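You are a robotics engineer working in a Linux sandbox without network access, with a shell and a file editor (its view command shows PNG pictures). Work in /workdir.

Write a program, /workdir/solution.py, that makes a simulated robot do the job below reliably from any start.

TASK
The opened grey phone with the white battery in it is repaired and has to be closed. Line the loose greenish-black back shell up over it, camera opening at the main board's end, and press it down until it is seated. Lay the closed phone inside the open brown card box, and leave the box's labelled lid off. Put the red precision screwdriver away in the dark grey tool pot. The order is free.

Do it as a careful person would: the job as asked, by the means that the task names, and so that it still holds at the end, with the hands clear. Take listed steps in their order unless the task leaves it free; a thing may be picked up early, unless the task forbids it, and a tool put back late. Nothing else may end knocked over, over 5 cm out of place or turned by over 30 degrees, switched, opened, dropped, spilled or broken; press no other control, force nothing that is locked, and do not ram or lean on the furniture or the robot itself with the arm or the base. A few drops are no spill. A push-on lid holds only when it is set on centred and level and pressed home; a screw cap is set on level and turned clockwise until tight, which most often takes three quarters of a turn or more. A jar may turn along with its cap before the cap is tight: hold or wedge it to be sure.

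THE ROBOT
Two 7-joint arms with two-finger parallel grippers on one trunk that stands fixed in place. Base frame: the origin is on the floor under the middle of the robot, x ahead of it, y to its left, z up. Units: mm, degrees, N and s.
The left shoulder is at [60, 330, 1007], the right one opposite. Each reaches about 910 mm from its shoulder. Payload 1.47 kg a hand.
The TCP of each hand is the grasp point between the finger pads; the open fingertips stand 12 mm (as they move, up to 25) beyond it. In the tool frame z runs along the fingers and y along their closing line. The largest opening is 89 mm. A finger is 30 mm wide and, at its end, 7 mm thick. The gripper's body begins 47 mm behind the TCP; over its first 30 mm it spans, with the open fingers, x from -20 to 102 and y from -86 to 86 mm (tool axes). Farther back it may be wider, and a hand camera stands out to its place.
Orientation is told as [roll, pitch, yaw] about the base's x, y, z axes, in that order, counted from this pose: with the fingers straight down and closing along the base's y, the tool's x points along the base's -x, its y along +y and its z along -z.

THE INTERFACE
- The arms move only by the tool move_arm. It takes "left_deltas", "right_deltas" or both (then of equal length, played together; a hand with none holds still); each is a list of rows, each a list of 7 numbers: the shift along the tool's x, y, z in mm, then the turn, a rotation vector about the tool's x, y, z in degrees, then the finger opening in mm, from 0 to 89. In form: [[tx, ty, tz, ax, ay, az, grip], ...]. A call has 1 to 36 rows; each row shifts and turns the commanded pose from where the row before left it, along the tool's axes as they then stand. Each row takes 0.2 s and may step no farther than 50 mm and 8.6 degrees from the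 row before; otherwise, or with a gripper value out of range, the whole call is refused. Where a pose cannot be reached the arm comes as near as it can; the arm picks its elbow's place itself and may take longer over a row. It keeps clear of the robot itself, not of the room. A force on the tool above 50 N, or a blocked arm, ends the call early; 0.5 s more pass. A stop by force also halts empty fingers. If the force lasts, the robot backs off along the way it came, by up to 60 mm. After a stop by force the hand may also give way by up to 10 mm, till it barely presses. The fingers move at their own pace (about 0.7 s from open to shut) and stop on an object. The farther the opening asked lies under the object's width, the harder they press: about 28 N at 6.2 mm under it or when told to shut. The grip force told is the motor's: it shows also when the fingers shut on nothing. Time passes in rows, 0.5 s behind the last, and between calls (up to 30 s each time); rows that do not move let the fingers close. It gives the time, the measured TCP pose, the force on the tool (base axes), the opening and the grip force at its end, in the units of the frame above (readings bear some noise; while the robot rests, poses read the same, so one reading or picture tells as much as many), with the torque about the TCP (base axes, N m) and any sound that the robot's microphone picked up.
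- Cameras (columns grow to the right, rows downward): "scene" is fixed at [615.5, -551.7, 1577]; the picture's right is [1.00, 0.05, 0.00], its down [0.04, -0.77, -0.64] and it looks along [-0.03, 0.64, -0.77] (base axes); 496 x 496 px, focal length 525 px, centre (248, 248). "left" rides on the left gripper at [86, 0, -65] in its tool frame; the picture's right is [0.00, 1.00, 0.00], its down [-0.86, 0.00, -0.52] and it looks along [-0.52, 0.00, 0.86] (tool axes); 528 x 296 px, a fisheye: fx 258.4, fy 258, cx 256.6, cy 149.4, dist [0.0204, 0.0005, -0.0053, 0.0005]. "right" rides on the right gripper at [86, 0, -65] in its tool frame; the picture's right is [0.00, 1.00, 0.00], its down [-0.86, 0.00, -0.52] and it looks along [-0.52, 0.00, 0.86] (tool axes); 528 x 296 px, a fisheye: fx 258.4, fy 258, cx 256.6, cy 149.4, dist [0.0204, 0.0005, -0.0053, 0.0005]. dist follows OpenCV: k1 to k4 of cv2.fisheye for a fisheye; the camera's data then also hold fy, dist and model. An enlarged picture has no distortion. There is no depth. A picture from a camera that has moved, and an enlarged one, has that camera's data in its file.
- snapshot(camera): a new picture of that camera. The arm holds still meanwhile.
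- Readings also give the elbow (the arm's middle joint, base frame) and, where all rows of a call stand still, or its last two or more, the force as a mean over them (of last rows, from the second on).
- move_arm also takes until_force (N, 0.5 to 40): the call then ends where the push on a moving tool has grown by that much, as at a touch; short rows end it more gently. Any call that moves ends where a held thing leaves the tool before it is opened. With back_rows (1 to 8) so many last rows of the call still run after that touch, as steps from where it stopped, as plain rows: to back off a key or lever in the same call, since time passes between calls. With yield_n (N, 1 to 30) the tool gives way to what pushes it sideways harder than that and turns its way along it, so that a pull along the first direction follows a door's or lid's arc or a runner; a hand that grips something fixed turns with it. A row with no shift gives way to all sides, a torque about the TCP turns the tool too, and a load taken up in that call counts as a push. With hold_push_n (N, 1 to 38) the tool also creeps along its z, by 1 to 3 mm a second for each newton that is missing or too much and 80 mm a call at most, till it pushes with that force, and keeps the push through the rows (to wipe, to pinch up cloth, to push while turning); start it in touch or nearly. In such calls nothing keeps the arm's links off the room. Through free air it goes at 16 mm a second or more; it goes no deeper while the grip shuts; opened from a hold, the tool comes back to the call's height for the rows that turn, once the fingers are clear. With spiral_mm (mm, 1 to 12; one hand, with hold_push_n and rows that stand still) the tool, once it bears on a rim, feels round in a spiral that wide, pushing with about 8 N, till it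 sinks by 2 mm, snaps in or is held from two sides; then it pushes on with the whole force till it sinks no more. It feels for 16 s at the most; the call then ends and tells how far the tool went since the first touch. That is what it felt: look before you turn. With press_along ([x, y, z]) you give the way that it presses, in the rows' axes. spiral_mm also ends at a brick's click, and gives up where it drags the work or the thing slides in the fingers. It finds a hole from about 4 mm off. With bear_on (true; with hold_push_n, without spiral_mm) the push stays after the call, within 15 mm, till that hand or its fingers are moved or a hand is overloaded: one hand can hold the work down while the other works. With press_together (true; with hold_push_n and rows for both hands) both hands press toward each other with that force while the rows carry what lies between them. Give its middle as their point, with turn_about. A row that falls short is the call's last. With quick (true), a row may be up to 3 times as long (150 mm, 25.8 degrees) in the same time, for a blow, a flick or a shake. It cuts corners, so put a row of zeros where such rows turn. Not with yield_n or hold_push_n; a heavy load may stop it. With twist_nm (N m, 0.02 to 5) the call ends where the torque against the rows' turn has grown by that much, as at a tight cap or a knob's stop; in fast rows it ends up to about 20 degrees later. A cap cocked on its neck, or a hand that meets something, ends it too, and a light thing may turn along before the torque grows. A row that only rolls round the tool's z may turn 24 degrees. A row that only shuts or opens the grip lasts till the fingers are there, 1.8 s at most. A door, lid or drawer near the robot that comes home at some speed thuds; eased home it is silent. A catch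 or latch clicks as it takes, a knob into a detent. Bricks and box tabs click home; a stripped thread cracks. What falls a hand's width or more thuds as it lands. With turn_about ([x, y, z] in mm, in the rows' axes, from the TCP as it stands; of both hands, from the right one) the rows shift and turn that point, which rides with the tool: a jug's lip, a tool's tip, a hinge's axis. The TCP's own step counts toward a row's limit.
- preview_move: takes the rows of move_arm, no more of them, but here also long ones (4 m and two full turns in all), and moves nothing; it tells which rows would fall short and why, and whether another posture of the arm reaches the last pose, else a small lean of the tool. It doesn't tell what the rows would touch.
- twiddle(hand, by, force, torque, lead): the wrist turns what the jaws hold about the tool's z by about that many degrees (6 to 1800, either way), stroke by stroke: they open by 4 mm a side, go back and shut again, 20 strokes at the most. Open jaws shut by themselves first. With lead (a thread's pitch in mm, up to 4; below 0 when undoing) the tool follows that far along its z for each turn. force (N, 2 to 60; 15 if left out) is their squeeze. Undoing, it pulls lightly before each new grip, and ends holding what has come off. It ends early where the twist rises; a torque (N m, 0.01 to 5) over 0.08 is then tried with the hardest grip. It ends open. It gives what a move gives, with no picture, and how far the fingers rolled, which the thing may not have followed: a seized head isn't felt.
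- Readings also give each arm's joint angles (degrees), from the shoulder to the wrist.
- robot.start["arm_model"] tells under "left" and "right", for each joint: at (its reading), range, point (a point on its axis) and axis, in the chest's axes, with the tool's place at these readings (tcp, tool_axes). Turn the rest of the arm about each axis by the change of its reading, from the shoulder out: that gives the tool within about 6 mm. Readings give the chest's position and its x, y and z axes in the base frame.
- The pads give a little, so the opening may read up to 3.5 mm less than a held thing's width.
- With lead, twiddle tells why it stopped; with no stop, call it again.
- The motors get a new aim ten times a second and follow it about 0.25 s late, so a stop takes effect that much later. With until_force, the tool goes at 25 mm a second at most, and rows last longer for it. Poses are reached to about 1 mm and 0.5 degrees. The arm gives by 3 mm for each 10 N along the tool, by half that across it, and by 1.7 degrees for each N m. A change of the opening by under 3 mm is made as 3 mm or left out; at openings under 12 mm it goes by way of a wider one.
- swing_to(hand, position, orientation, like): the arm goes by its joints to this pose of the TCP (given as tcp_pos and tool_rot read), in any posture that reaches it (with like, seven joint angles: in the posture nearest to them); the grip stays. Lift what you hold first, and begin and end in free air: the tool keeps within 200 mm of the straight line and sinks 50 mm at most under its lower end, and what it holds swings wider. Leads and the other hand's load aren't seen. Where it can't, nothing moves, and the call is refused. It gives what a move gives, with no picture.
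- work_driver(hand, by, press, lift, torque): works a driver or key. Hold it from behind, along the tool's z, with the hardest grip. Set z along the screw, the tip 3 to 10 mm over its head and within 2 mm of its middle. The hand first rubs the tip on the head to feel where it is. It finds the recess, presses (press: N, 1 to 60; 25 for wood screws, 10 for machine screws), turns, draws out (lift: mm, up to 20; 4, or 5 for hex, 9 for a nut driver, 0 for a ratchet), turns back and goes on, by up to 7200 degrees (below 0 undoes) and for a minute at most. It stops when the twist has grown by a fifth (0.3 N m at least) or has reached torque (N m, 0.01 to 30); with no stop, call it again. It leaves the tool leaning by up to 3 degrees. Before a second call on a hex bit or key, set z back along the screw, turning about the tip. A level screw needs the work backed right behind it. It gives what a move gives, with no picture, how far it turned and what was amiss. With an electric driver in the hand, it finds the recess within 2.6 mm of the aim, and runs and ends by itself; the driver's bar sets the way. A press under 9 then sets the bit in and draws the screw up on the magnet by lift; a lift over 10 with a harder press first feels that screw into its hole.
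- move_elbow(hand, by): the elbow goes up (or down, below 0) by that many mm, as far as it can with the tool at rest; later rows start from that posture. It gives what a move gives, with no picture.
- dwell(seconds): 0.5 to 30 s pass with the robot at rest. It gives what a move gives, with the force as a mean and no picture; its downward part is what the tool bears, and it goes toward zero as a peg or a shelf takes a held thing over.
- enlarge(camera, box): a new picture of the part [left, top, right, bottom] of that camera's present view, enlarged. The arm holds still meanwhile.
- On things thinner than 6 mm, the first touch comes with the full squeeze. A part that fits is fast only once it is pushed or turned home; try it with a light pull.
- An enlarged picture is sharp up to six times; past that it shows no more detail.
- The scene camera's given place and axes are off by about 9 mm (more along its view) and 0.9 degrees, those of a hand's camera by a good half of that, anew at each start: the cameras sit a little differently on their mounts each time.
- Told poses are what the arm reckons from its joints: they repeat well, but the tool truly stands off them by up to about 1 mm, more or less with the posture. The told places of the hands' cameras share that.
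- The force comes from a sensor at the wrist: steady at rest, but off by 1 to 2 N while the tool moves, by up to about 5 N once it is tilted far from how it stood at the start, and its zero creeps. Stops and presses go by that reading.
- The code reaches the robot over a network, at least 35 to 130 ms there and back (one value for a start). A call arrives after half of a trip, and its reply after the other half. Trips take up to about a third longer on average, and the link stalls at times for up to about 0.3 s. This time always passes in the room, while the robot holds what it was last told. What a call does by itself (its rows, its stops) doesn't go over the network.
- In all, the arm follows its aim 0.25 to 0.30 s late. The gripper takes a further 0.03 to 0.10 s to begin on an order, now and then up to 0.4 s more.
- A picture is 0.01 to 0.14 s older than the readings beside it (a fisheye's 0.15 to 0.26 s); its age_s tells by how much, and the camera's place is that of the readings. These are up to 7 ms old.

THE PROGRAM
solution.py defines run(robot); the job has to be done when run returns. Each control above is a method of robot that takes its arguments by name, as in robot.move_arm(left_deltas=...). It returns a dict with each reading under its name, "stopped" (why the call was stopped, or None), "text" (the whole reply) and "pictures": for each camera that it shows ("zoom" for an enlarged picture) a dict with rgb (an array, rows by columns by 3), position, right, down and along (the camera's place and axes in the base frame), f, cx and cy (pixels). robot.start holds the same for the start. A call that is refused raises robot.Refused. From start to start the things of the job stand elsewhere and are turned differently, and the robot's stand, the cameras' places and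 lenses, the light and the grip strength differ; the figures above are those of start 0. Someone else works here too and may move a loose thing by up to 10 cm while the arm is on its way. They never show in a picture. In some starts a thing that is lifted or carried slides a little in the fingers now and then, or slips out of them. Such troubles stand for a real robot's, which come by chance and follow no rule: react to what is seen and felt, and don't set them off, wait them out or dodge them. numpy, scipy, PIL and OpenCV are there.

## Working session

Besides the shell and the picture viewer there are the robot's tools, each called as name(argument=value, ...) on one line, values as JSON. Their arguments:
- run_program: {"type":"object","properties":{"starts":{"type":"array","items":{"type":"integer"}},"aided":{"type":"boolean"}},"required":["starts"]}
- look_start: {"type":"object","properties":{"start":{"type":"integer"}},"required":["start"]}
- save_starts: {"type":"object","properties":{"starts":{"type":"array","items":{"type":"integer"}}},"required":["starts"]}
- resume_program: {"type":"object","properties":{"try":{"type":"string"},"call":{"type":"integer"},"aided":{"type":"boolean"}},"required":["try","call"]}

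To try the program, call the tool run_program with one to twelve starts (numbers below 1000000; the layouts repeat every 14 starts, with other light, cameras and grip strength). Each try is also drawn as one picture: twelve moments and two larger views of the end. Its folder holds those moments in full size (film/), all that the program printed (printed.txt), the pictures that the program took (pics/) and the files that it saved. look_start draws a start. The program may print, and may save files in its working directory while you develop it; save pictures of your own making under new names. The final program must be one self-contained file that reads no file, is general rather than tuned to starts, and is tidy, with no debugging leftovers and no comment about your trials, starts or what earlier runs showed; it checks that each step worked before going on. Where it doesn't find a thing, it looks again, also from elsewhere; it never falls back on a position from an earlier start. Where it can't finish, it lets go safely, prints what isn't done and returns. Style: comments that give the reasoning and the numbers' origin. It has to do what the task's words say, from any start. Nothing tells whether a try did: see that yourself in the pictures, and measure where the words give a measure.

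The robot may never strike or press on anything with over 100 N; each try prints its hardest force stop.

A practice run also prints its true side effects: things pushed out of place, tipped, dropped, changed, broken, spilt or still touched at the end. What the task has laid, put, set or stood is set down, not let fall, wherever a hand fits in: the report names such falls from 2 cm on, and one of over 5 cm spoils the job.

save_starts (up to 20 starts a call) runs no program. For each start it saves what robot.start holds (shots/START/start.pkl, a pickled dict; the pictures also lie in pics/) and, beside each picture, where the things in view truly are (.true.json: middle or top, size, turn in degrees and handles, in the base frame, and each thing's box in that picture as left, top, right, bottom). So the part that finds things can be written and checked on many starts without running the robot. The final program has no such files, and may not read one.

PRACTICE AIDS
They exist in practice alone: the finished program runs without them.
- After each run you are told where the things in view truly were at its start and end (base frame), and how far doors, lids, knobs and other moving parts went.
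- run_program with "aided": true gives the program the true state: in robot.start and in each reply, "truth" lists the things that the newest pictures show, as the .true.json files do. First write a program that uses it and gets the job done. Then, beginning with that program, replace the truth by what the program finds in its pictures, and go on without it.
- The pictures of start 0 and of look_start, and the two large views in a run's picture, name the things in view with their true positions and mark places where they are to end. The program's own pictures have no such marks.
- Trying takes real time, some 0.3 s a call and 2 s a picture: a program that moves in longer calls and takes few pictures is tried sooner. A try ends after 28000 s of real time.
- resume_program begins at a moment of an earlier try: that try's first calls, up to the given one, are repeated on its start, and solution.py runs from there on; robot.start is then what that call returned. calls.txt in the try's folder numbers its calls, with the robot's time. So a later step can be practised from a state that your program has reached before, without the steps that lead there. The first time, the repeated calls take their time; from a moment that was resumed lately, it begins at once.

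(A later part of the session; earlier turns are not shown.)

```bash
cd /workdir && cat build.sh && wc -l parts/*.py && cat parts/1_head.py && cat parts/2_vision.py
```

```text
#!/bin/sh
cd /workdir
cat parts/1_head.py parts/2_vision.py parts/3_arm.py parts/4_job.py > solution.py
[ "$1" = dev ] && cat dev/devlog.py >> solution.py
python3 -c "import ast;ast.parse(open('solution.py').read());exec(open('solution.py').read())" && wc -l solution.py
   92 parts/1_head.py
  344 parts/2_vision.py
  257 parts/3_arm.py
  581 parts/4_job.py
 1274 total
"""Close the repaired phone, lay it in its box and put the red screwdriver in the pot.

All is in mm, degrees and N, in the robot's base frame. A pose is a 4 x 4 matrix. A
thing's own frame has its origin under its middle, x towards its head (the main board,
the camera opening, the blade) and z up.
"""
import contextlib
import itertools
import operator

import cv2
import numpy as np
from scipy.spatial.transform import Rotation

BENCH = 750.0       # height of the bench top; every grasp feels for it again
first = operator.itemgetter(0)


class Failed(Exception):
    """A step did not work; the text tells what was seen or felt."""


# ---------------------------------------------------------------- poses

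def shift(x=0.0, y=0.0, z=0.0):
    pose = np.eye(4)
    pose[:3, 3] = x, y, z
    return pose


def turn(roll=0.0, pitch=0.0, yaw=0.0):
    pose = np.eye(4)
    pose[:3, :3] = Rotation.from_euler("xyz", [roll, pitch, yaw], degrees=True).as_matrix()
    return pose


def standing(x, y, yaw=0.0, z=BENCH):
    return shift(x, y, z) @ turn(yaw=yaw)


def laid_flat(pose, z=BENCH):
    return standing(*pose[:2, 3], yaw_of(pose), z)


def inverse(pose):
    return np.linalg.inv(pose)


def place(poses, points):
    """Points given in a pose's frame, in the base frame; for one pose or a stack of them."""
    return np.asarray(points, float) @ np.swapaxes(poses[..., :3, :3], -1, -2) + poses[..., None, :3, 3]


def yaw_of(pose):
    return np.degrees(np.arctan2(pose[1, 0], pose[0, 0]))


def slope_of(pose):
    """How far the pose's z leans from the vertical."""
    return np.degrees(np.arccos(np.clip(pose[2, 2], -1, 1)))


def apart(one, other):
    """The distance and the angle between two poses."""
    angle = Rotation.from_matrix(one[:3, :3].T @ other[:3, :3]).magnitude()
    return np.linalg.norm(one[:3, 3] - other[:3, 3]), np.degrees(angle)


def wrapped(angle):
    return (angle + 180) % 360 - 180


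def unit(vectors):
    return vectors / np.maximum(np.linalg.norm(vectors, axis=-1, keepdims=True), 1e-9)


def corners(*axes):
    """Every combination of the values given for each axis."""
    return np.array(list(itertools.product(*axes)), float)


def wire_frame(block, spacing):
    """Points along the edges of the block that these corners span."""
    low, high = block.min(0), block.max(0)
    grid = corners(*(np.linspace(a, b, 2 + int((b - a) / spacing)) for a, b in zip(low, high)))
    return grid[((grid == low) | (grid == high)).sum(1) >= 2]


def fingertip(opening):
    """How far the fingertips stand beyond the TCP. The fingers ride on links 55 mm long,
    which gives the told 12 mm when open and 25 mm when shut."""
    return np.sqrt(55 ** 2 - (opening / 2 - 9) ** 2) - 30


# ---------------------------------------------------------------- what things look like

def soft(value, limit, width):
    """A step from 0 to 1 round the limit (downward if the width is below 0)."""
    return 0.5 + 0.5 * np.tanh((value - limit) / width)


def colour_match(name, log_rgb):
    """How well pixels suit a colour, from 0 to 1. Differences of logarithms don't change
    with shade or exposure; the limits leave about 0.2 for a camera's colour cast."""
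    red, green, blue = np.moveaxis(log_rgb, -1, 0)
    light = (red + green + blue) / 3
    tint = np.maximum(abs(red - blue), abs(red - green))
    if name == "black":
        return soft(light, 4.4, -0.3) * soft(tint, 0.45, -0.1)
    if name == "grey":
        return soft(light, 4.7, -0.3) * soft(tint, 0.4, -0.1)
    if name == "white":
        return soft(light, 4.5, 0.3) * soft(tint, 0.35, -0.1)
    if name == "brown":
        return soft(green - blue, 0.22, 0.1) * soft(red - green, 0.12, 0.1) * soft(red - blue, 1.3, -0.2)
    if name == "card":      # yellower (-0.14 by this measure) than the bench's wood (0.06)
        return colour_match("brown", log_rgb) * soft(red + blue - 2 * green, -0.03, -0.05)
    if name == "red":
        return soft(red - green, 0.65, 0.2) * soft(green - blue, 0.35, -0.15)
    if name == "blue":
        return soft(blue - red, 0.7, 0.2) * soft(blue - green, 0.1, 0.1)
    return soft(green - red, 0.35, 0.15) * soft(green - blue, 0.1, 0.1)     # green


def edge(start, end, outward, lighter=0, spacing=4.0):
    """Points on a straight edge, as rows of place, direction, outward side and which side
    is lighter (1 the outer, -1 the inner, 0 either)."""
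    start, end = np.array(start, float), np.array(end, float)
    count = max(2, round(np.linalg.norm(end - start) / spacing))
    rest = [*unit(end - start), *outward, lighter]
    return np.array([[*point, *rest] for point in np.linspace(start, end, count)])


def outline(length, width, radius, z, lighter=0, middle=(0, 0), spacing=4.0):
    """The same for a level rectangle with round corners."""
    half_x, half_y = length / 2 - radius, width / 2 - radius
    rim = [(np.array([sx * half_x, sy * half_y]), np.array([sx * np.cos(a), sy * np.sin(a)]))
           for sx, sy in itertools.product((-1, 1), repeat=2)
           for a in np.linspace(0, np.pi / 2, 2 + round(radius * 1.6 / spacing))[1:-1]]
    for side in (-1, 1):
        rim += [(np.array([x, side * half_y]), np.array([0, side]))
                for x in np.linspace(-half_x, half_x, 1 + round(2 * half_x / spacing))]
        rim += [(np.array([side * half_x, y]), np.array([side, 0]))
                for y in np.linspace(-half_y, half_y, 1 + round(2 * half_y / spacing))]
    return np.array([[*(middle + hub + radius * out), z, -out[1], out[0], 0, *out, 0, lighter]
                     for hub, out in rim])


class Kind:
    """A kind of thing: its size, its edges, and patches (colour, x range, y range) on the
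    level at which it shows from above. It looks the same again after so many turns (degrees)."""

    def __init__(self, name, size, level, edges, patches, turns=360):
        self.name, self.size, self.level, self.turns = name, np.array(size, float), level, turns
        self.edges = np.vstack(edges)
        self.patches = [(colour, corners(np.linspace(*xs, 9), np.linspace(*ys, 5), [level]))
                        for colour, xs, ys in patches]
        self.hull = corners([-size[0] / 2, size[0] / 2], [-size[1] / 2, size[1] / 2], [0, size[2]])


# The figures are the things' own, measured in rectified close-ups.
PHONE = Kind("opened phone", (151, 72, 6), 6, [
    outline(149, 71.8, 9.5, 5),
    edge((-51.5, -28, 6), (-51.5, 16, 6), (-1, 0, 0), -1),      # the battery's label
    edge((21.2, -16, 6), (21.2, 16, 6), (1, 0, 0), -1),
    edge((-49, -31.1, 6), (18, -31.1, 6), (0, -1, 0), -1),
    edge((-49, 18.8, 6), (18, 18.8, 6), (0, 1, 0), -1)],        # its purple stripe
    [("white", (-46, 6), (-28, 14))])
SHELL = Kind("back shell", (156, 77, 7), 5.5, [outline(152, 73.8, 10.5, 5.5, 1)],
             [("black", (-68, 68), (-30, 30))], turns=180)
CLOSED = Kind("closed phone", (156, 77, 9), 7.5, [outline(152, 73.8, 10.5, 7.5, 1)],
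              [("black", (-68, 68), (-30, 30))], turns=180)
# Fallen on the box's rim (34 mm up), it leans across or along itself, or lies on top.
LEANS = [(20, -28, 0), (20, 28, 0), (20, 0, -16), (20, 0, 16), (34, 0, 0)]      # height, roll, pitch
# The bright ring round the shell's camera opening (1 mm wide) tells its two ends apart.
RING = outline(12, 23, 6, 1.3, middle=(63.2, 16.9), spacing=2)
# Card in the middle: the lid is of the same size but has a white label there. Brown at both
# ends: else the floor's edge at one end and a shadow at the other would pass for the rim.
BOX = Kind("box", (185, 100, 34), 34, [outline(185, 100, 1, 34, spacing=5)],
           [("card", (-85, 85), (-43, 43)), ("card", (-40, 40), (-18, 18)),
            ("brown", (-90, -84), (-40, 40)), ("brown", (84, 90), (-40, 40))], turns=180)
# From its back: a black cap 2 mm thick, a neck, the red handle from -42.5 to 15.5, the blade.
DRIVER = Kind("screwdriver", (102, 10, 10), 4.5, [
    *[edge((-51, side * 4.9, 3.5), (-49, side * 4.9, 6.5), (0, side, 0), 1, 1) for side in (-1, 1)],
    *[edge((-41, side * 3.3, 5), (8, side * 3.5, 4), (0, side, 0), spacing=3) for side in (-1, 1)],
    *[edge((20, side * 0.9, 3), (46, side * 0.9, 2), (0, side, 0)) for side in (-1, 1)],
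    *[edge((x, -1.5, z), (x, 1.5, z), (1, 0, 0), spacing=1) for x, z in ((-51, 0.5), (-42.5, 8.3), (15.5, 4.6))]],
    [("black", (-50, -45), (-1.5, 1.5)), *[("red", xs, (-1.5, 1.5)) for xs in ((-37, -28), (-28, 3), (3, 12))]])
HANDLE_MIDDLE = -13.5
POT = Kind("pot", (70, 70, 80), 80,
           [outline(69, 69, 34.5, 80, spacing=3), outline(63, 63, 31.5, 80, 1, spacing=3)],
           [("grey", (-20, 20), (-20, 20))], turns=0)
BOTTLE_RADIUS, BOTTLE_HEIGHT = 43.0, 318.0


def finger_edges(opening):
    """The fingers' outline as their own camera sees it, in the tool frame."""
    tip, half, parts = fingertip(opening), opening / 2, []
    for side in (-1, 1):
        inner, outer = side * half, side * (half + 7.1)
        parts += [edge((-10, inner, tip), (10, inner, tip), (0, 0, 1), 1, 1.7),
                  edge((-15, inner, tip - 30), (-15, inner, tip - 5), (-1, 0, 0), 1, 2),
                  edge((15, outer, tip - 12), (15, outer, tip - 4), (0, side, 0), 1, 1.3),
                  edge((14.6, side * (half + 3), tip - 0.4), (14.6, side * (half + 6), tip - 0.4),
                       (0.7, 0, 0.7), 1, 0.8)]
    return np.vstack(parts)


def finger_blocks(opening):
    """Blocks that enclose each finger's plate and the bar behind it (tool frame)."""
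    tip, half = fingertip(opening), opening / 2
    return [corners([-wide, wide], [side * half, side * (half + thick)], [tip - 44, tip - short])
            for side in (-1, 1) for wide, thick, short in ((15, 7.5, 0), (8, 14, 8))]


def body_blocks(opening):
    """The same for the gripper's body, whose corners are cut off, and for its links, which
    span 58 mm a side when shut and 86 mm when open."""
    links = [corners([-16, 16], [side * max(opening / 2 - 22, 4), side * (58 + 0.32 * opening)],
                     [-68, fingertip(opening) - 42]) for side in (-1, 1)]
    return [corners([-38, 38], [-32, 32], [-140, -47]), corners([-23, 23], [-53, 53], [-140, -47]), *links]


CAMERA_BLOCK = corners([60, 102], [-20, 20], [-100, -55])
PEDESTAL = corners([-90, 90], [-90, 90], [0, 700])      # the robot's own black column (base frame)


# ---------------------------------------------------------------- finding them in pictures

class View:
    """An enlarged picture (it has no distortion) and the pose of its camera."""

    def __init__(self, picture, camera):
        self.camera, self.focal = camera, picture["f"]
        self.centre = np.array([picture["cx"], picture["cy"]]) - 0.5
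        # The 12 grey levels added keep the grain of dark parts from passing for edges.
        self.log = cv2.GaussianBlur(np.log(picture["rgb"].astype(np.float32) + 12), (0, 0), 0.7)
        self.clear = np.zeros(self.log.shape[:2], np.float32)
        self.clear[3:-3, 3:-3] = 1

    def project(self, points):
        local = (points - self.camera[:3, 3]) @ self.camera[:3, :3]
        return self.centre + self.focal * local[..., :2] / np.maximum(local[..., 2:], 3)

    def grain(self, point):
        """The size of a pixel at this point."""
        return max((point - self.camera[:3, 3]) @ self.camera[:3, 2], 3) / self.focal

    def hide(self, points):
        """Leave out what lies behind a convex body."""
        hull = cv2.convexHull(np.clip(self.project(points), -2e4, 2e4).round().astype(np.int32))
        cv2.fillConvexPoly(self.clear, hull, 0)
        cv2.polylines(self.clear, [hull], True, 0, 5)

    @staticmethod
    def read(image, pixels):
        grid = np.clip(pixels, -1e4, 1e4).astype(np.float32).reshape(len(pixels), -1, 2)
        values = cv2.remap(image, grid, None, cv2.INTER_LINEAR, borderMode=cv2.BORDER_REPLICATE)
        return values.reshape(pixels.shape[:-1] + image.shape[2:])

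    def shows(self, points):
        return self.read(self.clear, self.project(points)) > 0.99

    def colour_at(self, colour, points):
        """The match with a colour at each point; 0 where the point is hidden."""
        pixels = self.project(points)
        return colour_match(colour, self.read(self.log, pixels)) * self.read(self.clear, pixels)

    def nearby_edges(self, edges, pose, reach):
        """Search across each edge point for the picture's own edge, up to reach (pixels).
        Gives the pixels found, the search directions and their contrast, from 0 to 1."""
        points = place(pose, edges[:, :3])
        pixels = self.project(points)
        along = unit(self.project(points + edges[:, 3:6] @ pose[:3, :3].T) - pixels)
        across = along[:, ::-1] * [-1, 1]
        outward = self.project(points + edges[:, 6:9] @ pose[:3, :3].T) - pixels
        across *= np.where((across * outward).sum(1) < 0, -1, 1)[:, None]
        steps = np.arange(-reach - 1, reach + 1.1, 0.5)
        lines = pixels[:, None] + steps[:, None] * across[:, None]
        profile = np.mean([self.read(self.log, lines + k * along[:, None]) for k in (-2, 0, 2)], axis=0)
        slope = np.gradient(profile, 0.5, axis=1)
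        lighter = edges[:, 9:10]
        rise = np.where(lighter == 0, np.sqrt((slope ** 2).mean(2)), lighter * slope.mean(2))
        rise = rise * (self.read(self.clear, lines) > 0.99)
        # Of two edges the nearer one wins, unless the other is clearly stronger.
        peak = (rise[:, 1:-1] >= rise[:, :-2]) & (rise[:, 1:-1] > rise[:, 2:])
        merit = np.sqrt(np.maximum(rise[:, 1:-1], 0)) * peak * np.exp(-0.5 * (steps[1:-1] / reach) ** 2)
        rows, best = np.arange(len(edges)), merit.argmax(1) + 1
        before, top, after = rise[rows, best - 1], rise[rows, best], rise[rows, best + 1]
        offset = steps[best] + 0.25 * np.clip((before - after) / np.minimum(before - 2 * top + after, -1e-6), -1, 1)
        contrast = soft(top, 0.035, 0.02) * (merit.max(1) > 0) * self.shows(points)
        return pixels + offset[:, None] * across, across, contrast

    def fit(self, edges, start, freedom, reach, least=0.3):
        """Move a pose till its edges lie on the picture's. freedom tells how far it may well
        be off (x, y, z, roll, pitch, yaw in its own frame; 0 is fixed), reach how far to
        search (mm). Gives the share of its visible edge points that agree, and the pose."""
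        freedom = np.array(freedom, float)
        free = np.flatnonzero(freedom)

        def posed(values):
            change = np.zeros(6)
            change[free] = values * freedom[free]
            return start @ shift(*change[:3]) @ turn(*change[3:])

        def misses(values):
            return ((self.project(place(posed(values), edges[:, :3])) - found) * across).sum(1)

        values = np.zeros(len(free))
        widest = np.clip(reach / self.grain(start[:3, 3]), 2, 40)
        for pixels in np.geomspace(widest, 2, 5):
            found, across, contrast = self.nearby_edges(edges, posed(values), pixels)
            miss = misses(values)
            slopes = np.array([misses(values + 0.01 * axis) - miss for axis in np.eye(len(free))]).T / 0.01
            step = np.zeros(len(free))
            for _ in range(4):
                # Least squares that give stray points little say. Neighbouring points share
                # their errors, so each counts as good to 2 pixels only.
                weight = contrast / (1 + ((miss + slopes @ step) / (pixels / 3)) ** 2) / 2 ** 2
                step = -np.linalg.solve(slopes.T * weight @ slopes + np.eye(len(free)),
                                        slopes.T @ (weight * miss) + values)
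            values = values + step
        tolerance = np.hypot(1, 0.35 / self.grain(start[:3, 3]))    # a pixel, and the figures' own error
        agreeing = contrast * np.exp(-0.5 * (misses(values) / tolerance) ** 2)
        visible = self.shows(place(posed(values), edges[:, :3]))
        # Long sides tell nothing of where the ends are, so the edges across x count as much as
        # the rest. Where less than the least share shows, the points left can't score well.
        ends = edges[:, 6] ** 2
        shares = [agreeing @ part / max(visible @ part, least * part.sum()) for part in (ends, 1 - ends)]
        return np.mean(shares), posed(values)

    def colours_suit(self, kind, pose):
        """The poorest match among the kind's visible patches; 1 if all are hidden."""
        matches = [1.0]
        for colour, points in kind.patches:
            points = place(pose, points)
            points = points[self.shows(points)]
            if len(points) >= 8:
                matches.append(self.colour_at(colour, points).mean())
        return min(matches)

    def candidates(self, kind, middle, radius, count=8):
        """The likeliest poses of a kind within radius of middle: its edges and patches are
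        correlated, at every turn, with the picture as rectified to their level."""
        cell = 1.5 if kind in (DRIVER, POT) else 2.2
        rim = int(np.hypot(*kind.size[:2]) / 2 / cell) + 2
        span = np.arange(-int(radius / cell) - rim, int(radius / cell) + rim + 1) * cell
        xs, ys = np.meshgrid(middle[0] + span, middle[1] + span, indexing="ij")
        pixels = self.project(np.dstack([xs, ys, np.full_like(xs, BENCH + kind.level)]))
        blur = 0.4 * cell / self.grain(np.array([*middle, BENCH]))
        flat, clear = self.read(cv2.GaussianBlur(self.log, (0, 0), min(blur, 4)), pixels), self.read(self.clear, pixels)
        # Edge directions as doubled angles, so that light-to-dark and dark-to-light agree.
        dx, dy = np.gradient(flat, axis=(0, 1))
        xx, yy, xy = (cv2.GaussianBlur(m.mean(2), (0, 0), 1.0) for m in (dx * dx, dy * dy, dx * dy))
        layers = [(xx - yy) / (xx + yy + 0.03 ** 2), 2 * xy / (xx + yy + 0.03 ** 2)]
        layers += [colour_match(colour, flat) for colour, _ in kind.patches]
        layers = (np.dstack(layers) * clear[..., None]).astype(np.float32)
        best = np.full((len(span) - 2 * rim,) * 2, -np.inf)
        best_yaw = np.zeros_like(best)
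        for yaw in np.arange(0, max(kind.turns, 1), 4):
            pose, stamp = turn(yaw=yaw), np.zeros((2 * rim + 1, 2 * rim + 1, layers.shape[2]), np.float32)
            nx, ny, _ = place(pose, kind.edges[:, 6:9]).T
            marks = [(kind.edges[:, :3], nx * nx - ny * ny), (kind.edges[:, :3], 2 * nx * ny)]
            marks += [(points, 0.5 / len(kind.patches)) for _, points in kind.patches]
            for layer, (points, value) in enumerate(marks):
                cells = (place(pose, points)[:, :2] / cell).round().astype(int) + rim
                np.add.at(stamp[..., layer], tuple(cells.T), value / len(points))
            score = cv2.matchTemplate(layers, stamp, cv2.TM_CCORR)
            best_yaw[score > best] = yaw
            best = np.maximum(best, score)
        poses = []
        for _ in range(count):
            i, j = np.unravel_index(best.argmax(), best.shape)
            poses.append(standing(xs[i + rim, 0], ys[0, j + rim], best_yaw[i, j]))
            gap = int(12 / cell)
            best[max(i - gap, 0):i + gap + 1, max(j - gap, 0):j + gap + 1] = -np.inf
        return poses

    def ring_contrast(self, kind, pose):
        """How much lighter the ring's line is than the shell to both sides of it."""
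        best = 0.0
        for dx, dy in itertools.product((-1.4, -0.7, 0, 0.7, 1.4), repeat=2):
            rings = [place(pose, RING[:, :3] + [dx, dy, kind.level] + k * RING[:, 6:9]) for k in (-2, 0, 2)]
            shown = self.shows(rings[1])
            if shown.mean() > 0.5:
                inner, line, outer = (self.read(self.log, self.project(ring[shown])).mean(1) for ring in rings)
                best = max(best, np.median(line - np.maximum(inner, outer)))
        return best

    def judge(self, kind, guess, least=0.3, leans=()):
        """Fit a kind from a guess at its pose, lying flat or else in one of the leans. Gives
        a score, from 0 to 1, and the pose."""
        # Height is free too: it takes up the camera's error, and a thing may lie on another.
        freedom = (5, 5, 2, 0, 0, 4 if kind.turns else 0)
        fits = [self.fit(kind.edges, guess, freedom, 4, least)]
        if kind is DRIVER:      # its red handle fits either way round; the cap and blade don't
            back = fits[0][1] @ shift(HANDLE_MIDDLE) @ turn(yaw=180) @ shift(-HANDLE_MIDDLE)
            fits.append(self.fit(kind.edges, back, freedom, 3, least))
        if fits[0][0] < 0.75:
            ray = guess[:3, 3] - self.camera[:3, 3]
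            for height, roll, pitch in leans:
                raised = standing(*(guess[:3, 3] + ray / ray[2] * (BENCH + height - guess[2, 3]))[:2],
                                  yaw_of(guess), BENCH + height)
                support, pose = self.fit(kind.edges, raised @ turn(roll, pitch), (6, 6, 4, 3, 3, 4), 7, least)
                # More freedom fits anything better, which is worth about 0.08.
                fits.append((support - 0.08, pose))
        score, pose = max(((support * soft(self.colours_suit(kind, pose), 0.25, 0.12), pose)
                           for support, pose in fits), key=first)
        if kind in (SHELL, CLOSED):
            if self.ring_contrast(kind, pose @ turn(yaw=180)) > self.ring_contrast(kind, pose) + 0.03:
                pose = pose @ turn(yaw=180)
        return score, pose

    def find(self, kind, middle, radius, least=0.3, leans=()):
        """The best score and pose of a kind within radius of middle."""
        guesses = self.candidates(kind, middle, radius)
        return max((self.judge(kind, guess, least, leans) for guess in guesses), key=first)

    def bottle(self):
        """Where the water bottle stands, by its label: a green band 164 to 176 mm up and a
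        blue one above it. None if it doesn't show."""
        def match(middles):
            facing = np.arctan2(*(self.camera[:2, 3] - middles).T[::-1])
            angles = facing[:, None] + np.radians(np.linspace(-75, 75, 15))
            rings = middles[:, None] + BOTTLE_RADIUS * np.dstack([np.cos(angles), np.sin(angles)])
            green, blue = (self.colour_at(colour, np.hstack([np.insert(rings, 2, BENCH + z, axis=2) for z in heights]))
                           for colour, heights in (("green", (166, 170, 174)), ("blue", (179, 191, 204))))
            return np.sqrt(green.mean(1) * blue.mean(1))

        middle = self.camera[:2, 3]
        for radius, step in ((450, 6), (12, 1)):
            span = np.arange(-radius, radius + 1, step)
            middles = middle + corners(span, span, [0])[:, :2]
            scores = match(middles)
            middle = middles[scores >= 0.95 * scores.max()].mean(0)
        return middle if scores.max() > 0.4 else None
```

```bash
cd /workdir && cat parts/3_arm.py
```

```text
# ---------------------------------------------------------------- the room and the arms

OPEN = 89.0
DOWN = turn(roll=180)       # fingers straight down, the camera on the +x side
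NADIR = 31.0                # at this tilt of the tool its camera looks straight down
HOVER = 45.0                # this far over a grasp, the fingertips clear the box's rim
AMPLE = 15.0                # room to spare that covers the errors of sight and of the arm's path


def tool_pose(x, y, z, roll, tilt, heading):
    """The camera is on the heading's side; a tilt above 0 leans the fingers that way too."""
    return shift(x, y, z) @ turn(roll, -tilt, heading) @ DOWN


def corner_at(x, tilt, heading, opening):
    """The tool's pose that sets the lowest corner of the fingers (30 mm wide) at (x, 0, 0)."""
    return tool_pose(x, 0, 0, 0, tilt, heading) @ shift(15 * np.sign(tilt), 0, -fingertip(opening))


class Room:
    """Where things were last seen, and how far points are from them."""

    def __init__(self):
        self.seen, self.bottle = {}, None

    def beside(self, kind, points):
        """How far points are from a thing, as seen from above."""
        x, y, _ = np.moveaxis(place(inverse(self.seen[kind]), points), -1, 0)
        if kind is POT:     # a tube, with a wall 3.5 mm thick
            return abs(np.hypot(x, y) - 33.25) - 1.75
        return np.maximum(abs(x) - kind.size[0] / 2, abs(y) - kind.size[1] / 2)

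    def clearance(self, points, ignore=()):
        """The least gap of each set of points (sets, points, 3) to any thing."""
        gaps = [np.full(points.shape[:2], 1e3)]
        if self.bottle is not None:
            aside = np.linalg.norm(points[..., :2] - self.bottle, axis=-1) - BOTTLE_RADIUS
            gaps.append(np.maximum(aside, points[..., 2] - BENCH - BOTTLE_HEIGHT))
        if POT in self.seen:
            # A shelf stands behind the work, so the hand stays within 45 mm beyond the pot's
            # middle, or 130 mm beyond another thing's (half its length, and the camera).
            ends = [pose[0, 3] + (45 if kind is POT else 130) for kind, pose in self.seen.items()]
            gaps.append(max(ends) - points[..., 0])
        for kind, pose in self.seen.items():
            if kind not in ignore:
                gap = np.maximum(self.beside(kind, points), points[..., 2] - pose[2, 3] - kind.size[2])
                # Flat things are better avoided but bar no way: the hand comes down by touch.
                gaps.append(gap if kind in (BOX, POT) else np.maximum(gap, 3))
        return np.min(gaps, axis=(0, 2))


class Arm:
    """One arm: its readings, its moves and its camera."""

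    def __init__(self, robot, name, room):
        self.robot, self.name, self.room = robot, name, room
        self.side = 1 if name == "left" else -1
        self.shoulder = np.add(robot.start["chest position"], robot.start["arm_model"][name]["point"][0])
        self.grip = OPEN
        self.load, self.hold = None, None       # the kind that it holds, and its pose in the tool frame
        self.read(robot.start)
        self.free_height = self.pose[2, 3]      # where its last way through free air ended
        self.lens = robot.start["pictures"][name]
        camera = np.eye(4)
        camera[:3] = np.transpose([self.lens[key] for key in ("right", "down", "along", "position")])
        self.mount, self.calibrated = inverse(self.pose) @ camera, False

    def read(self, reply):
        position, angles, force, self.opening = (
            reply[f"{self.name}_{key}"] for key in ("tcp_pos", "tool_rot", "force", "width"))
        self.pose = shift(*position) @ turn(*angles) @ turn(pitch=180)
        self.force = np.array(reply.get(f"{self.name}_mean force", force), float)

    def load_corners(self):
        return place(self.pose @ self.hold, self.load.hull)

    # ------------------------------------------------ where it can go

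    def margins(self, poses, opening, working_at=(), loaded=False):
        """The room (mm, AMPLE at most) that each tool pose leaves to the arm's limits and to
        things. The fingers and their load may come close to what they are working at."""
        poses = np.reshape(poses, (-1, 4, 4))
        # From the arm's model: the last joint lies 247 mm behind the TCP, the wrist 76 mm
        # beside it, and that 649 mm from the shoulder at most.
        along = poses[:, :3, 2]
        last_joint = poses[:, :3, 3] - 247 * along
        line = last_joint - self.shoulder
        outward = unit(line - (line * along).sum(1, keepdims=True) * along)
        wrist = last_joint - 76 * outward
        reach = 649 - 8 - np.linalg.norm(wrist - self.shoulder, axis=1)
        # The last joint ends at 175 degrees; the elbow's place may add 15 to this estimate.
        roll = 160 - np.degrees(np.arccos(np.clip((outward * poses[:, :3, 0]).sum(1), -1, 1)))
        links = np.stack([last_joint + 80 * along, last_joint + 40 * along, last_joint,
                          *(wrist + share * (self.shoulder - wrist) for share in (0, 0.08, 0.16, 0.24))], axis=1)
        body = place(poses, np.vstack([wire_frame(block, 20) for block in [*body_blocks(opening), CAMERA_BLOCK]]))
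        fingers = [wire_frame(block, 8) for block in finger_blocks(opening)]
        if loaded:
            fingers.append(place(self.hold, wire_frame(self.load.hull, 15)))
        return np.min([
            np.full(len(poses), AMPLE), reach / 2, roll,
            self.room.clearance(links) - 55,                    # the links' radius
            self.room.clearance(body),
            body[..., 2].min(1) - BENCH - 18,                   # odds and ends lie up to 18 mm high
            self.room.clearance(place(poses, np.vstack(fingers)), working_at)], axis=0)

    def figures(self, pose):
        """A pose as tool_pose takes it. The heading is counted on from the direction of the
        arm, so that going from one to another never turns the wrist past its end."""
        roll, pitch, yaw = Rotation.from_matrix((pose @ DOWN)[:3, :3]).as_euler("xyz", degrees=True)
        radial = self.radial(pose)
        return np.array([*pose[:3, 3], roll, -pitch, radial + wrapped(yaw - radial)])

    def radial(self, pose):
        x, y, _ = pose[:3, 3] - self.shoulder
        return np.degrees(np.arctan2(y, x))

    def path(self, stations, stride=None):
        """Poses from the present one through the stations, a row's step apart."""
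        stride = stride or (25 if self.load else 40)
        figures, poses = [self.figures(pose) for pose in [self.pose, *stations]], []
        for start, end in zip(figures, figures[1:]):
            count = int(np.ceil(max(np.linalg.norm((end - start)[:3]) / stride, abs(end - start)[3:].sum() / 8)))
            poses += [tool_pose(*between) for between in np.linspace(start, end, count + 1)[1:]]
        return poses

    def route(self, goal):
        """A clear way to a pose in free air: straight, else higher, else drawn back too."""
        def margins(poses):
            return self.margins(poses, self.grip, [self.load], loaded=bool(self.load))

        wanted, routes = min(10, *margins([self.pose, goal])) - 1, []
        for back, rise in itertools.product((0, 100, 200), (None, 0, 30, 70, 130, 220)):
            ends = [self.pose, goal]
            if rise is not None:
                ends = [shift(z=max(self.pose[2, 3], goal[2, 3]) + rise - pose[2, 3]) @ pose for pose in ends]
            drawn = [shift(*-back * unit(pose[:2, 2] + 0.2 * unit((pose[:3, 3] - self.shoulder)[:2]))) @ pose
                     for pose in ends]
            if apart(*ends)[1] > 90:
                # A wide turn is made with the fingers down. Swung round while they point along
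                # the forearm, the wrist would roll over and lose much of its reach.
                middle = shift(*(drawn[0] + drawn[1])[:3, 3] / 2)
                if max(slope_of(pose @ DOWN) for pose in ends) > 40:
                    drawn.insert(1, middle @ tool_pose(0, 0, 0, 0, 15, self.radial(middle)))
            poses = self.path([ends[0], *drawn, ends[1], goal]) or [goal]
            routes.append((margins(poses).min(), poses))
            if routes[-1][0] >= wanted:
                break
        margin, poses = max(routes, key=first)
        if margin < min(wanted, 0):
            raise Failed(f"the {self.name} hand has no clear way")
        return poses

    def detours(self, goal):
        """Other clear ways from the bench to a pose with raised fingers: the hand turns ahead
        near the start, 60 mm higher as its load then dips, and bows its way outward."""
        wanted = min(9, *self.margins([self.pose, goal], self.grip, [self.load], loaded=True)) - 1
        for x, y, bow in corners(range(-90, 31, 30), range(0, 161, 40), range(0, 151, 50)):
            there = shift(x, y * self.side, 60) @ self.pose
            turned = tool_pose(*there[:3, 3], 0, 15, self.radial(there))
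            start, end = self.figures(turned), self.figures(goal)
            # Height and tilt, which the reach depends on, are there after 0.6 of the way.
            bowed = tool_pose(*start + (end - start) * [0.6, 0.6, 1, 0.6, 1, 0.6] + [bow, 0, 0, 0, 0, 0])
            poses = self.path([there, turned, bowed, goal])
            if self.margins(poses, self.grip, [self.load], loaded=True).min() >= wanted:
                yield poses

    # ------------------------------------------------ moving

    def play(self, poses, rests=2, **options):
        """Run through poses. Rows count from the measured pose, so errors never add up."""
        rows = []
        for before, after in zip([self.pose, *poses], poses):
            step = inverse(before) @ after
            rows.append([*step[:3, 3], *Rotation.from_matrix(step[:3, :3]).as_rotvec(degrees=True), self.grip])
        rows += [[0, 0, 0, 0, 0, 0, self.grip]] * rests
        for start in range(0, len(rows), 36):
            deltas = {f"{self.name}_deltas": np.round(rows[start:start + 36], 3).tolist()}
            reply = self.robot.move_arm(**deltas, **options)
            self.read(reply)
            stopped = reply["stopped"] or ""
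            if self.load and (self.opening < self.grip + 2 or "left the tool" in stopped):
                lost, self.load = self.load, None
                del self.room.seen[lost]
                raise Failed(f"the {lost.name} has left the fingers")
            if "as much as was asked" in stopped:       # the touch that until_force waits for
                break
            if stopped:
                raise Failed(stopped)
        return reply

    def follow(self, poses):
        self.play(poses)
        if poses and np.greater(apart(self.pose, poses[-1]), (12, 4)).any():
            raise Failed(f"the {self.name} arm fell short")

    def go(self, goal, stride=None):
        self.follow(self.path([goal], stride))

    def travel(self, goal, way=None):
        self.follow(way or self.route(goal))
        self.free_height = goal[2, 3]

    def withdraw(self):
        """Straight up again to the height from which it came down."""
        self.go(shift(z=max(self.free_height - self.pose[2, 3], 0)) @ self.pose, 15)

    def touch_down(self, goal, beyond=8):
        """Come down on a pose, and a little beyond, till something is touched. Gives the height
        over the pose at which it stopped. The last 10 mm go slowly, as a stop takes 0.25 s;
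        3 N lies above the 1 to 2 N by which the sensor is off in motion."""
        for height, stride in ((10, 3.5), (-beyond, 1.5)):
            if self.play(self.path([shift(z=height) @ goal], stride), 0, until_force=3)["stopped"]:
                break
        return self.pose[2, 3] - goal[2, 3]

        self.grip = opening
        self.play([], 5)

    def release(self, opening):
        self.load = None
        self.set_grip(opening)

    # ------------------------------------------------ looking

    def picture(self, box):
        zoom = self.robot.enlarge(camera=self.name, box=[int(side) for side in box])["pictures"]["zoom"]
        return View(zoom, self.pose @ self.mount)

    def look(self, points):
        """An enlarged picture round these points, with the hand's own parts left out."""
        local = unit(place(inverse(self.pose @ self.mount), points))
        slopes = local[:, :2] / np.maximum(local[:, 2:], 0.45)      # an enlargement ends at 65 degrees
        # A fisheye's radius grows with the angle; its distortion adds under 3 per cent.
        focal, size = self.lens["f"], np.array(self.lens["rgb"].shape[1::-1])
        limit = np.tan(size / 2 / focal)
        inside = np.clip(slopes, -0.8 * limit, 0.8 * limit)
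        middle = (inside.min(0) + inside.max(0)) / 2
        # An enlargement is square, so a box that is cut short by the picture's edge still does.
        half = np.minimum(max(abs(slopes - middle).max(), 0.1), limit - abs(middle) * [0, 1])
        box = [self.lens["cx"], self.lens["cy"]] + focal * np.arctan([middle - half, middle + half])
        view = self.picture(np.clip(box, 0, size).ravel())
        for block in finger_blocks(self.opening) + body_blocks(self.opening):
            view.hide(place(self.pose, block))
        return view

    def calibrate(self):
        """The camera sits some mm off its told place; its own open fingers show by how much."""
        view, edges = self.picture([110, 250, 410, 290]), finger_edges(self.opening)
        freedom = (8, 8, 8, 0, 0, 0)
        _, pose = max((view.fit(edges, self.pose @ shift(*offset), freedom, 5)
                       for offset in corners(*[(-7, 0, 7)] * 3)), key=first)
        support, pose = view.fit(edges, pose, freedom, 1)
        if support > 0.6:
            self.mount, self.calibrated = inverse(pose) @ self.pose @ self.mount, True
```

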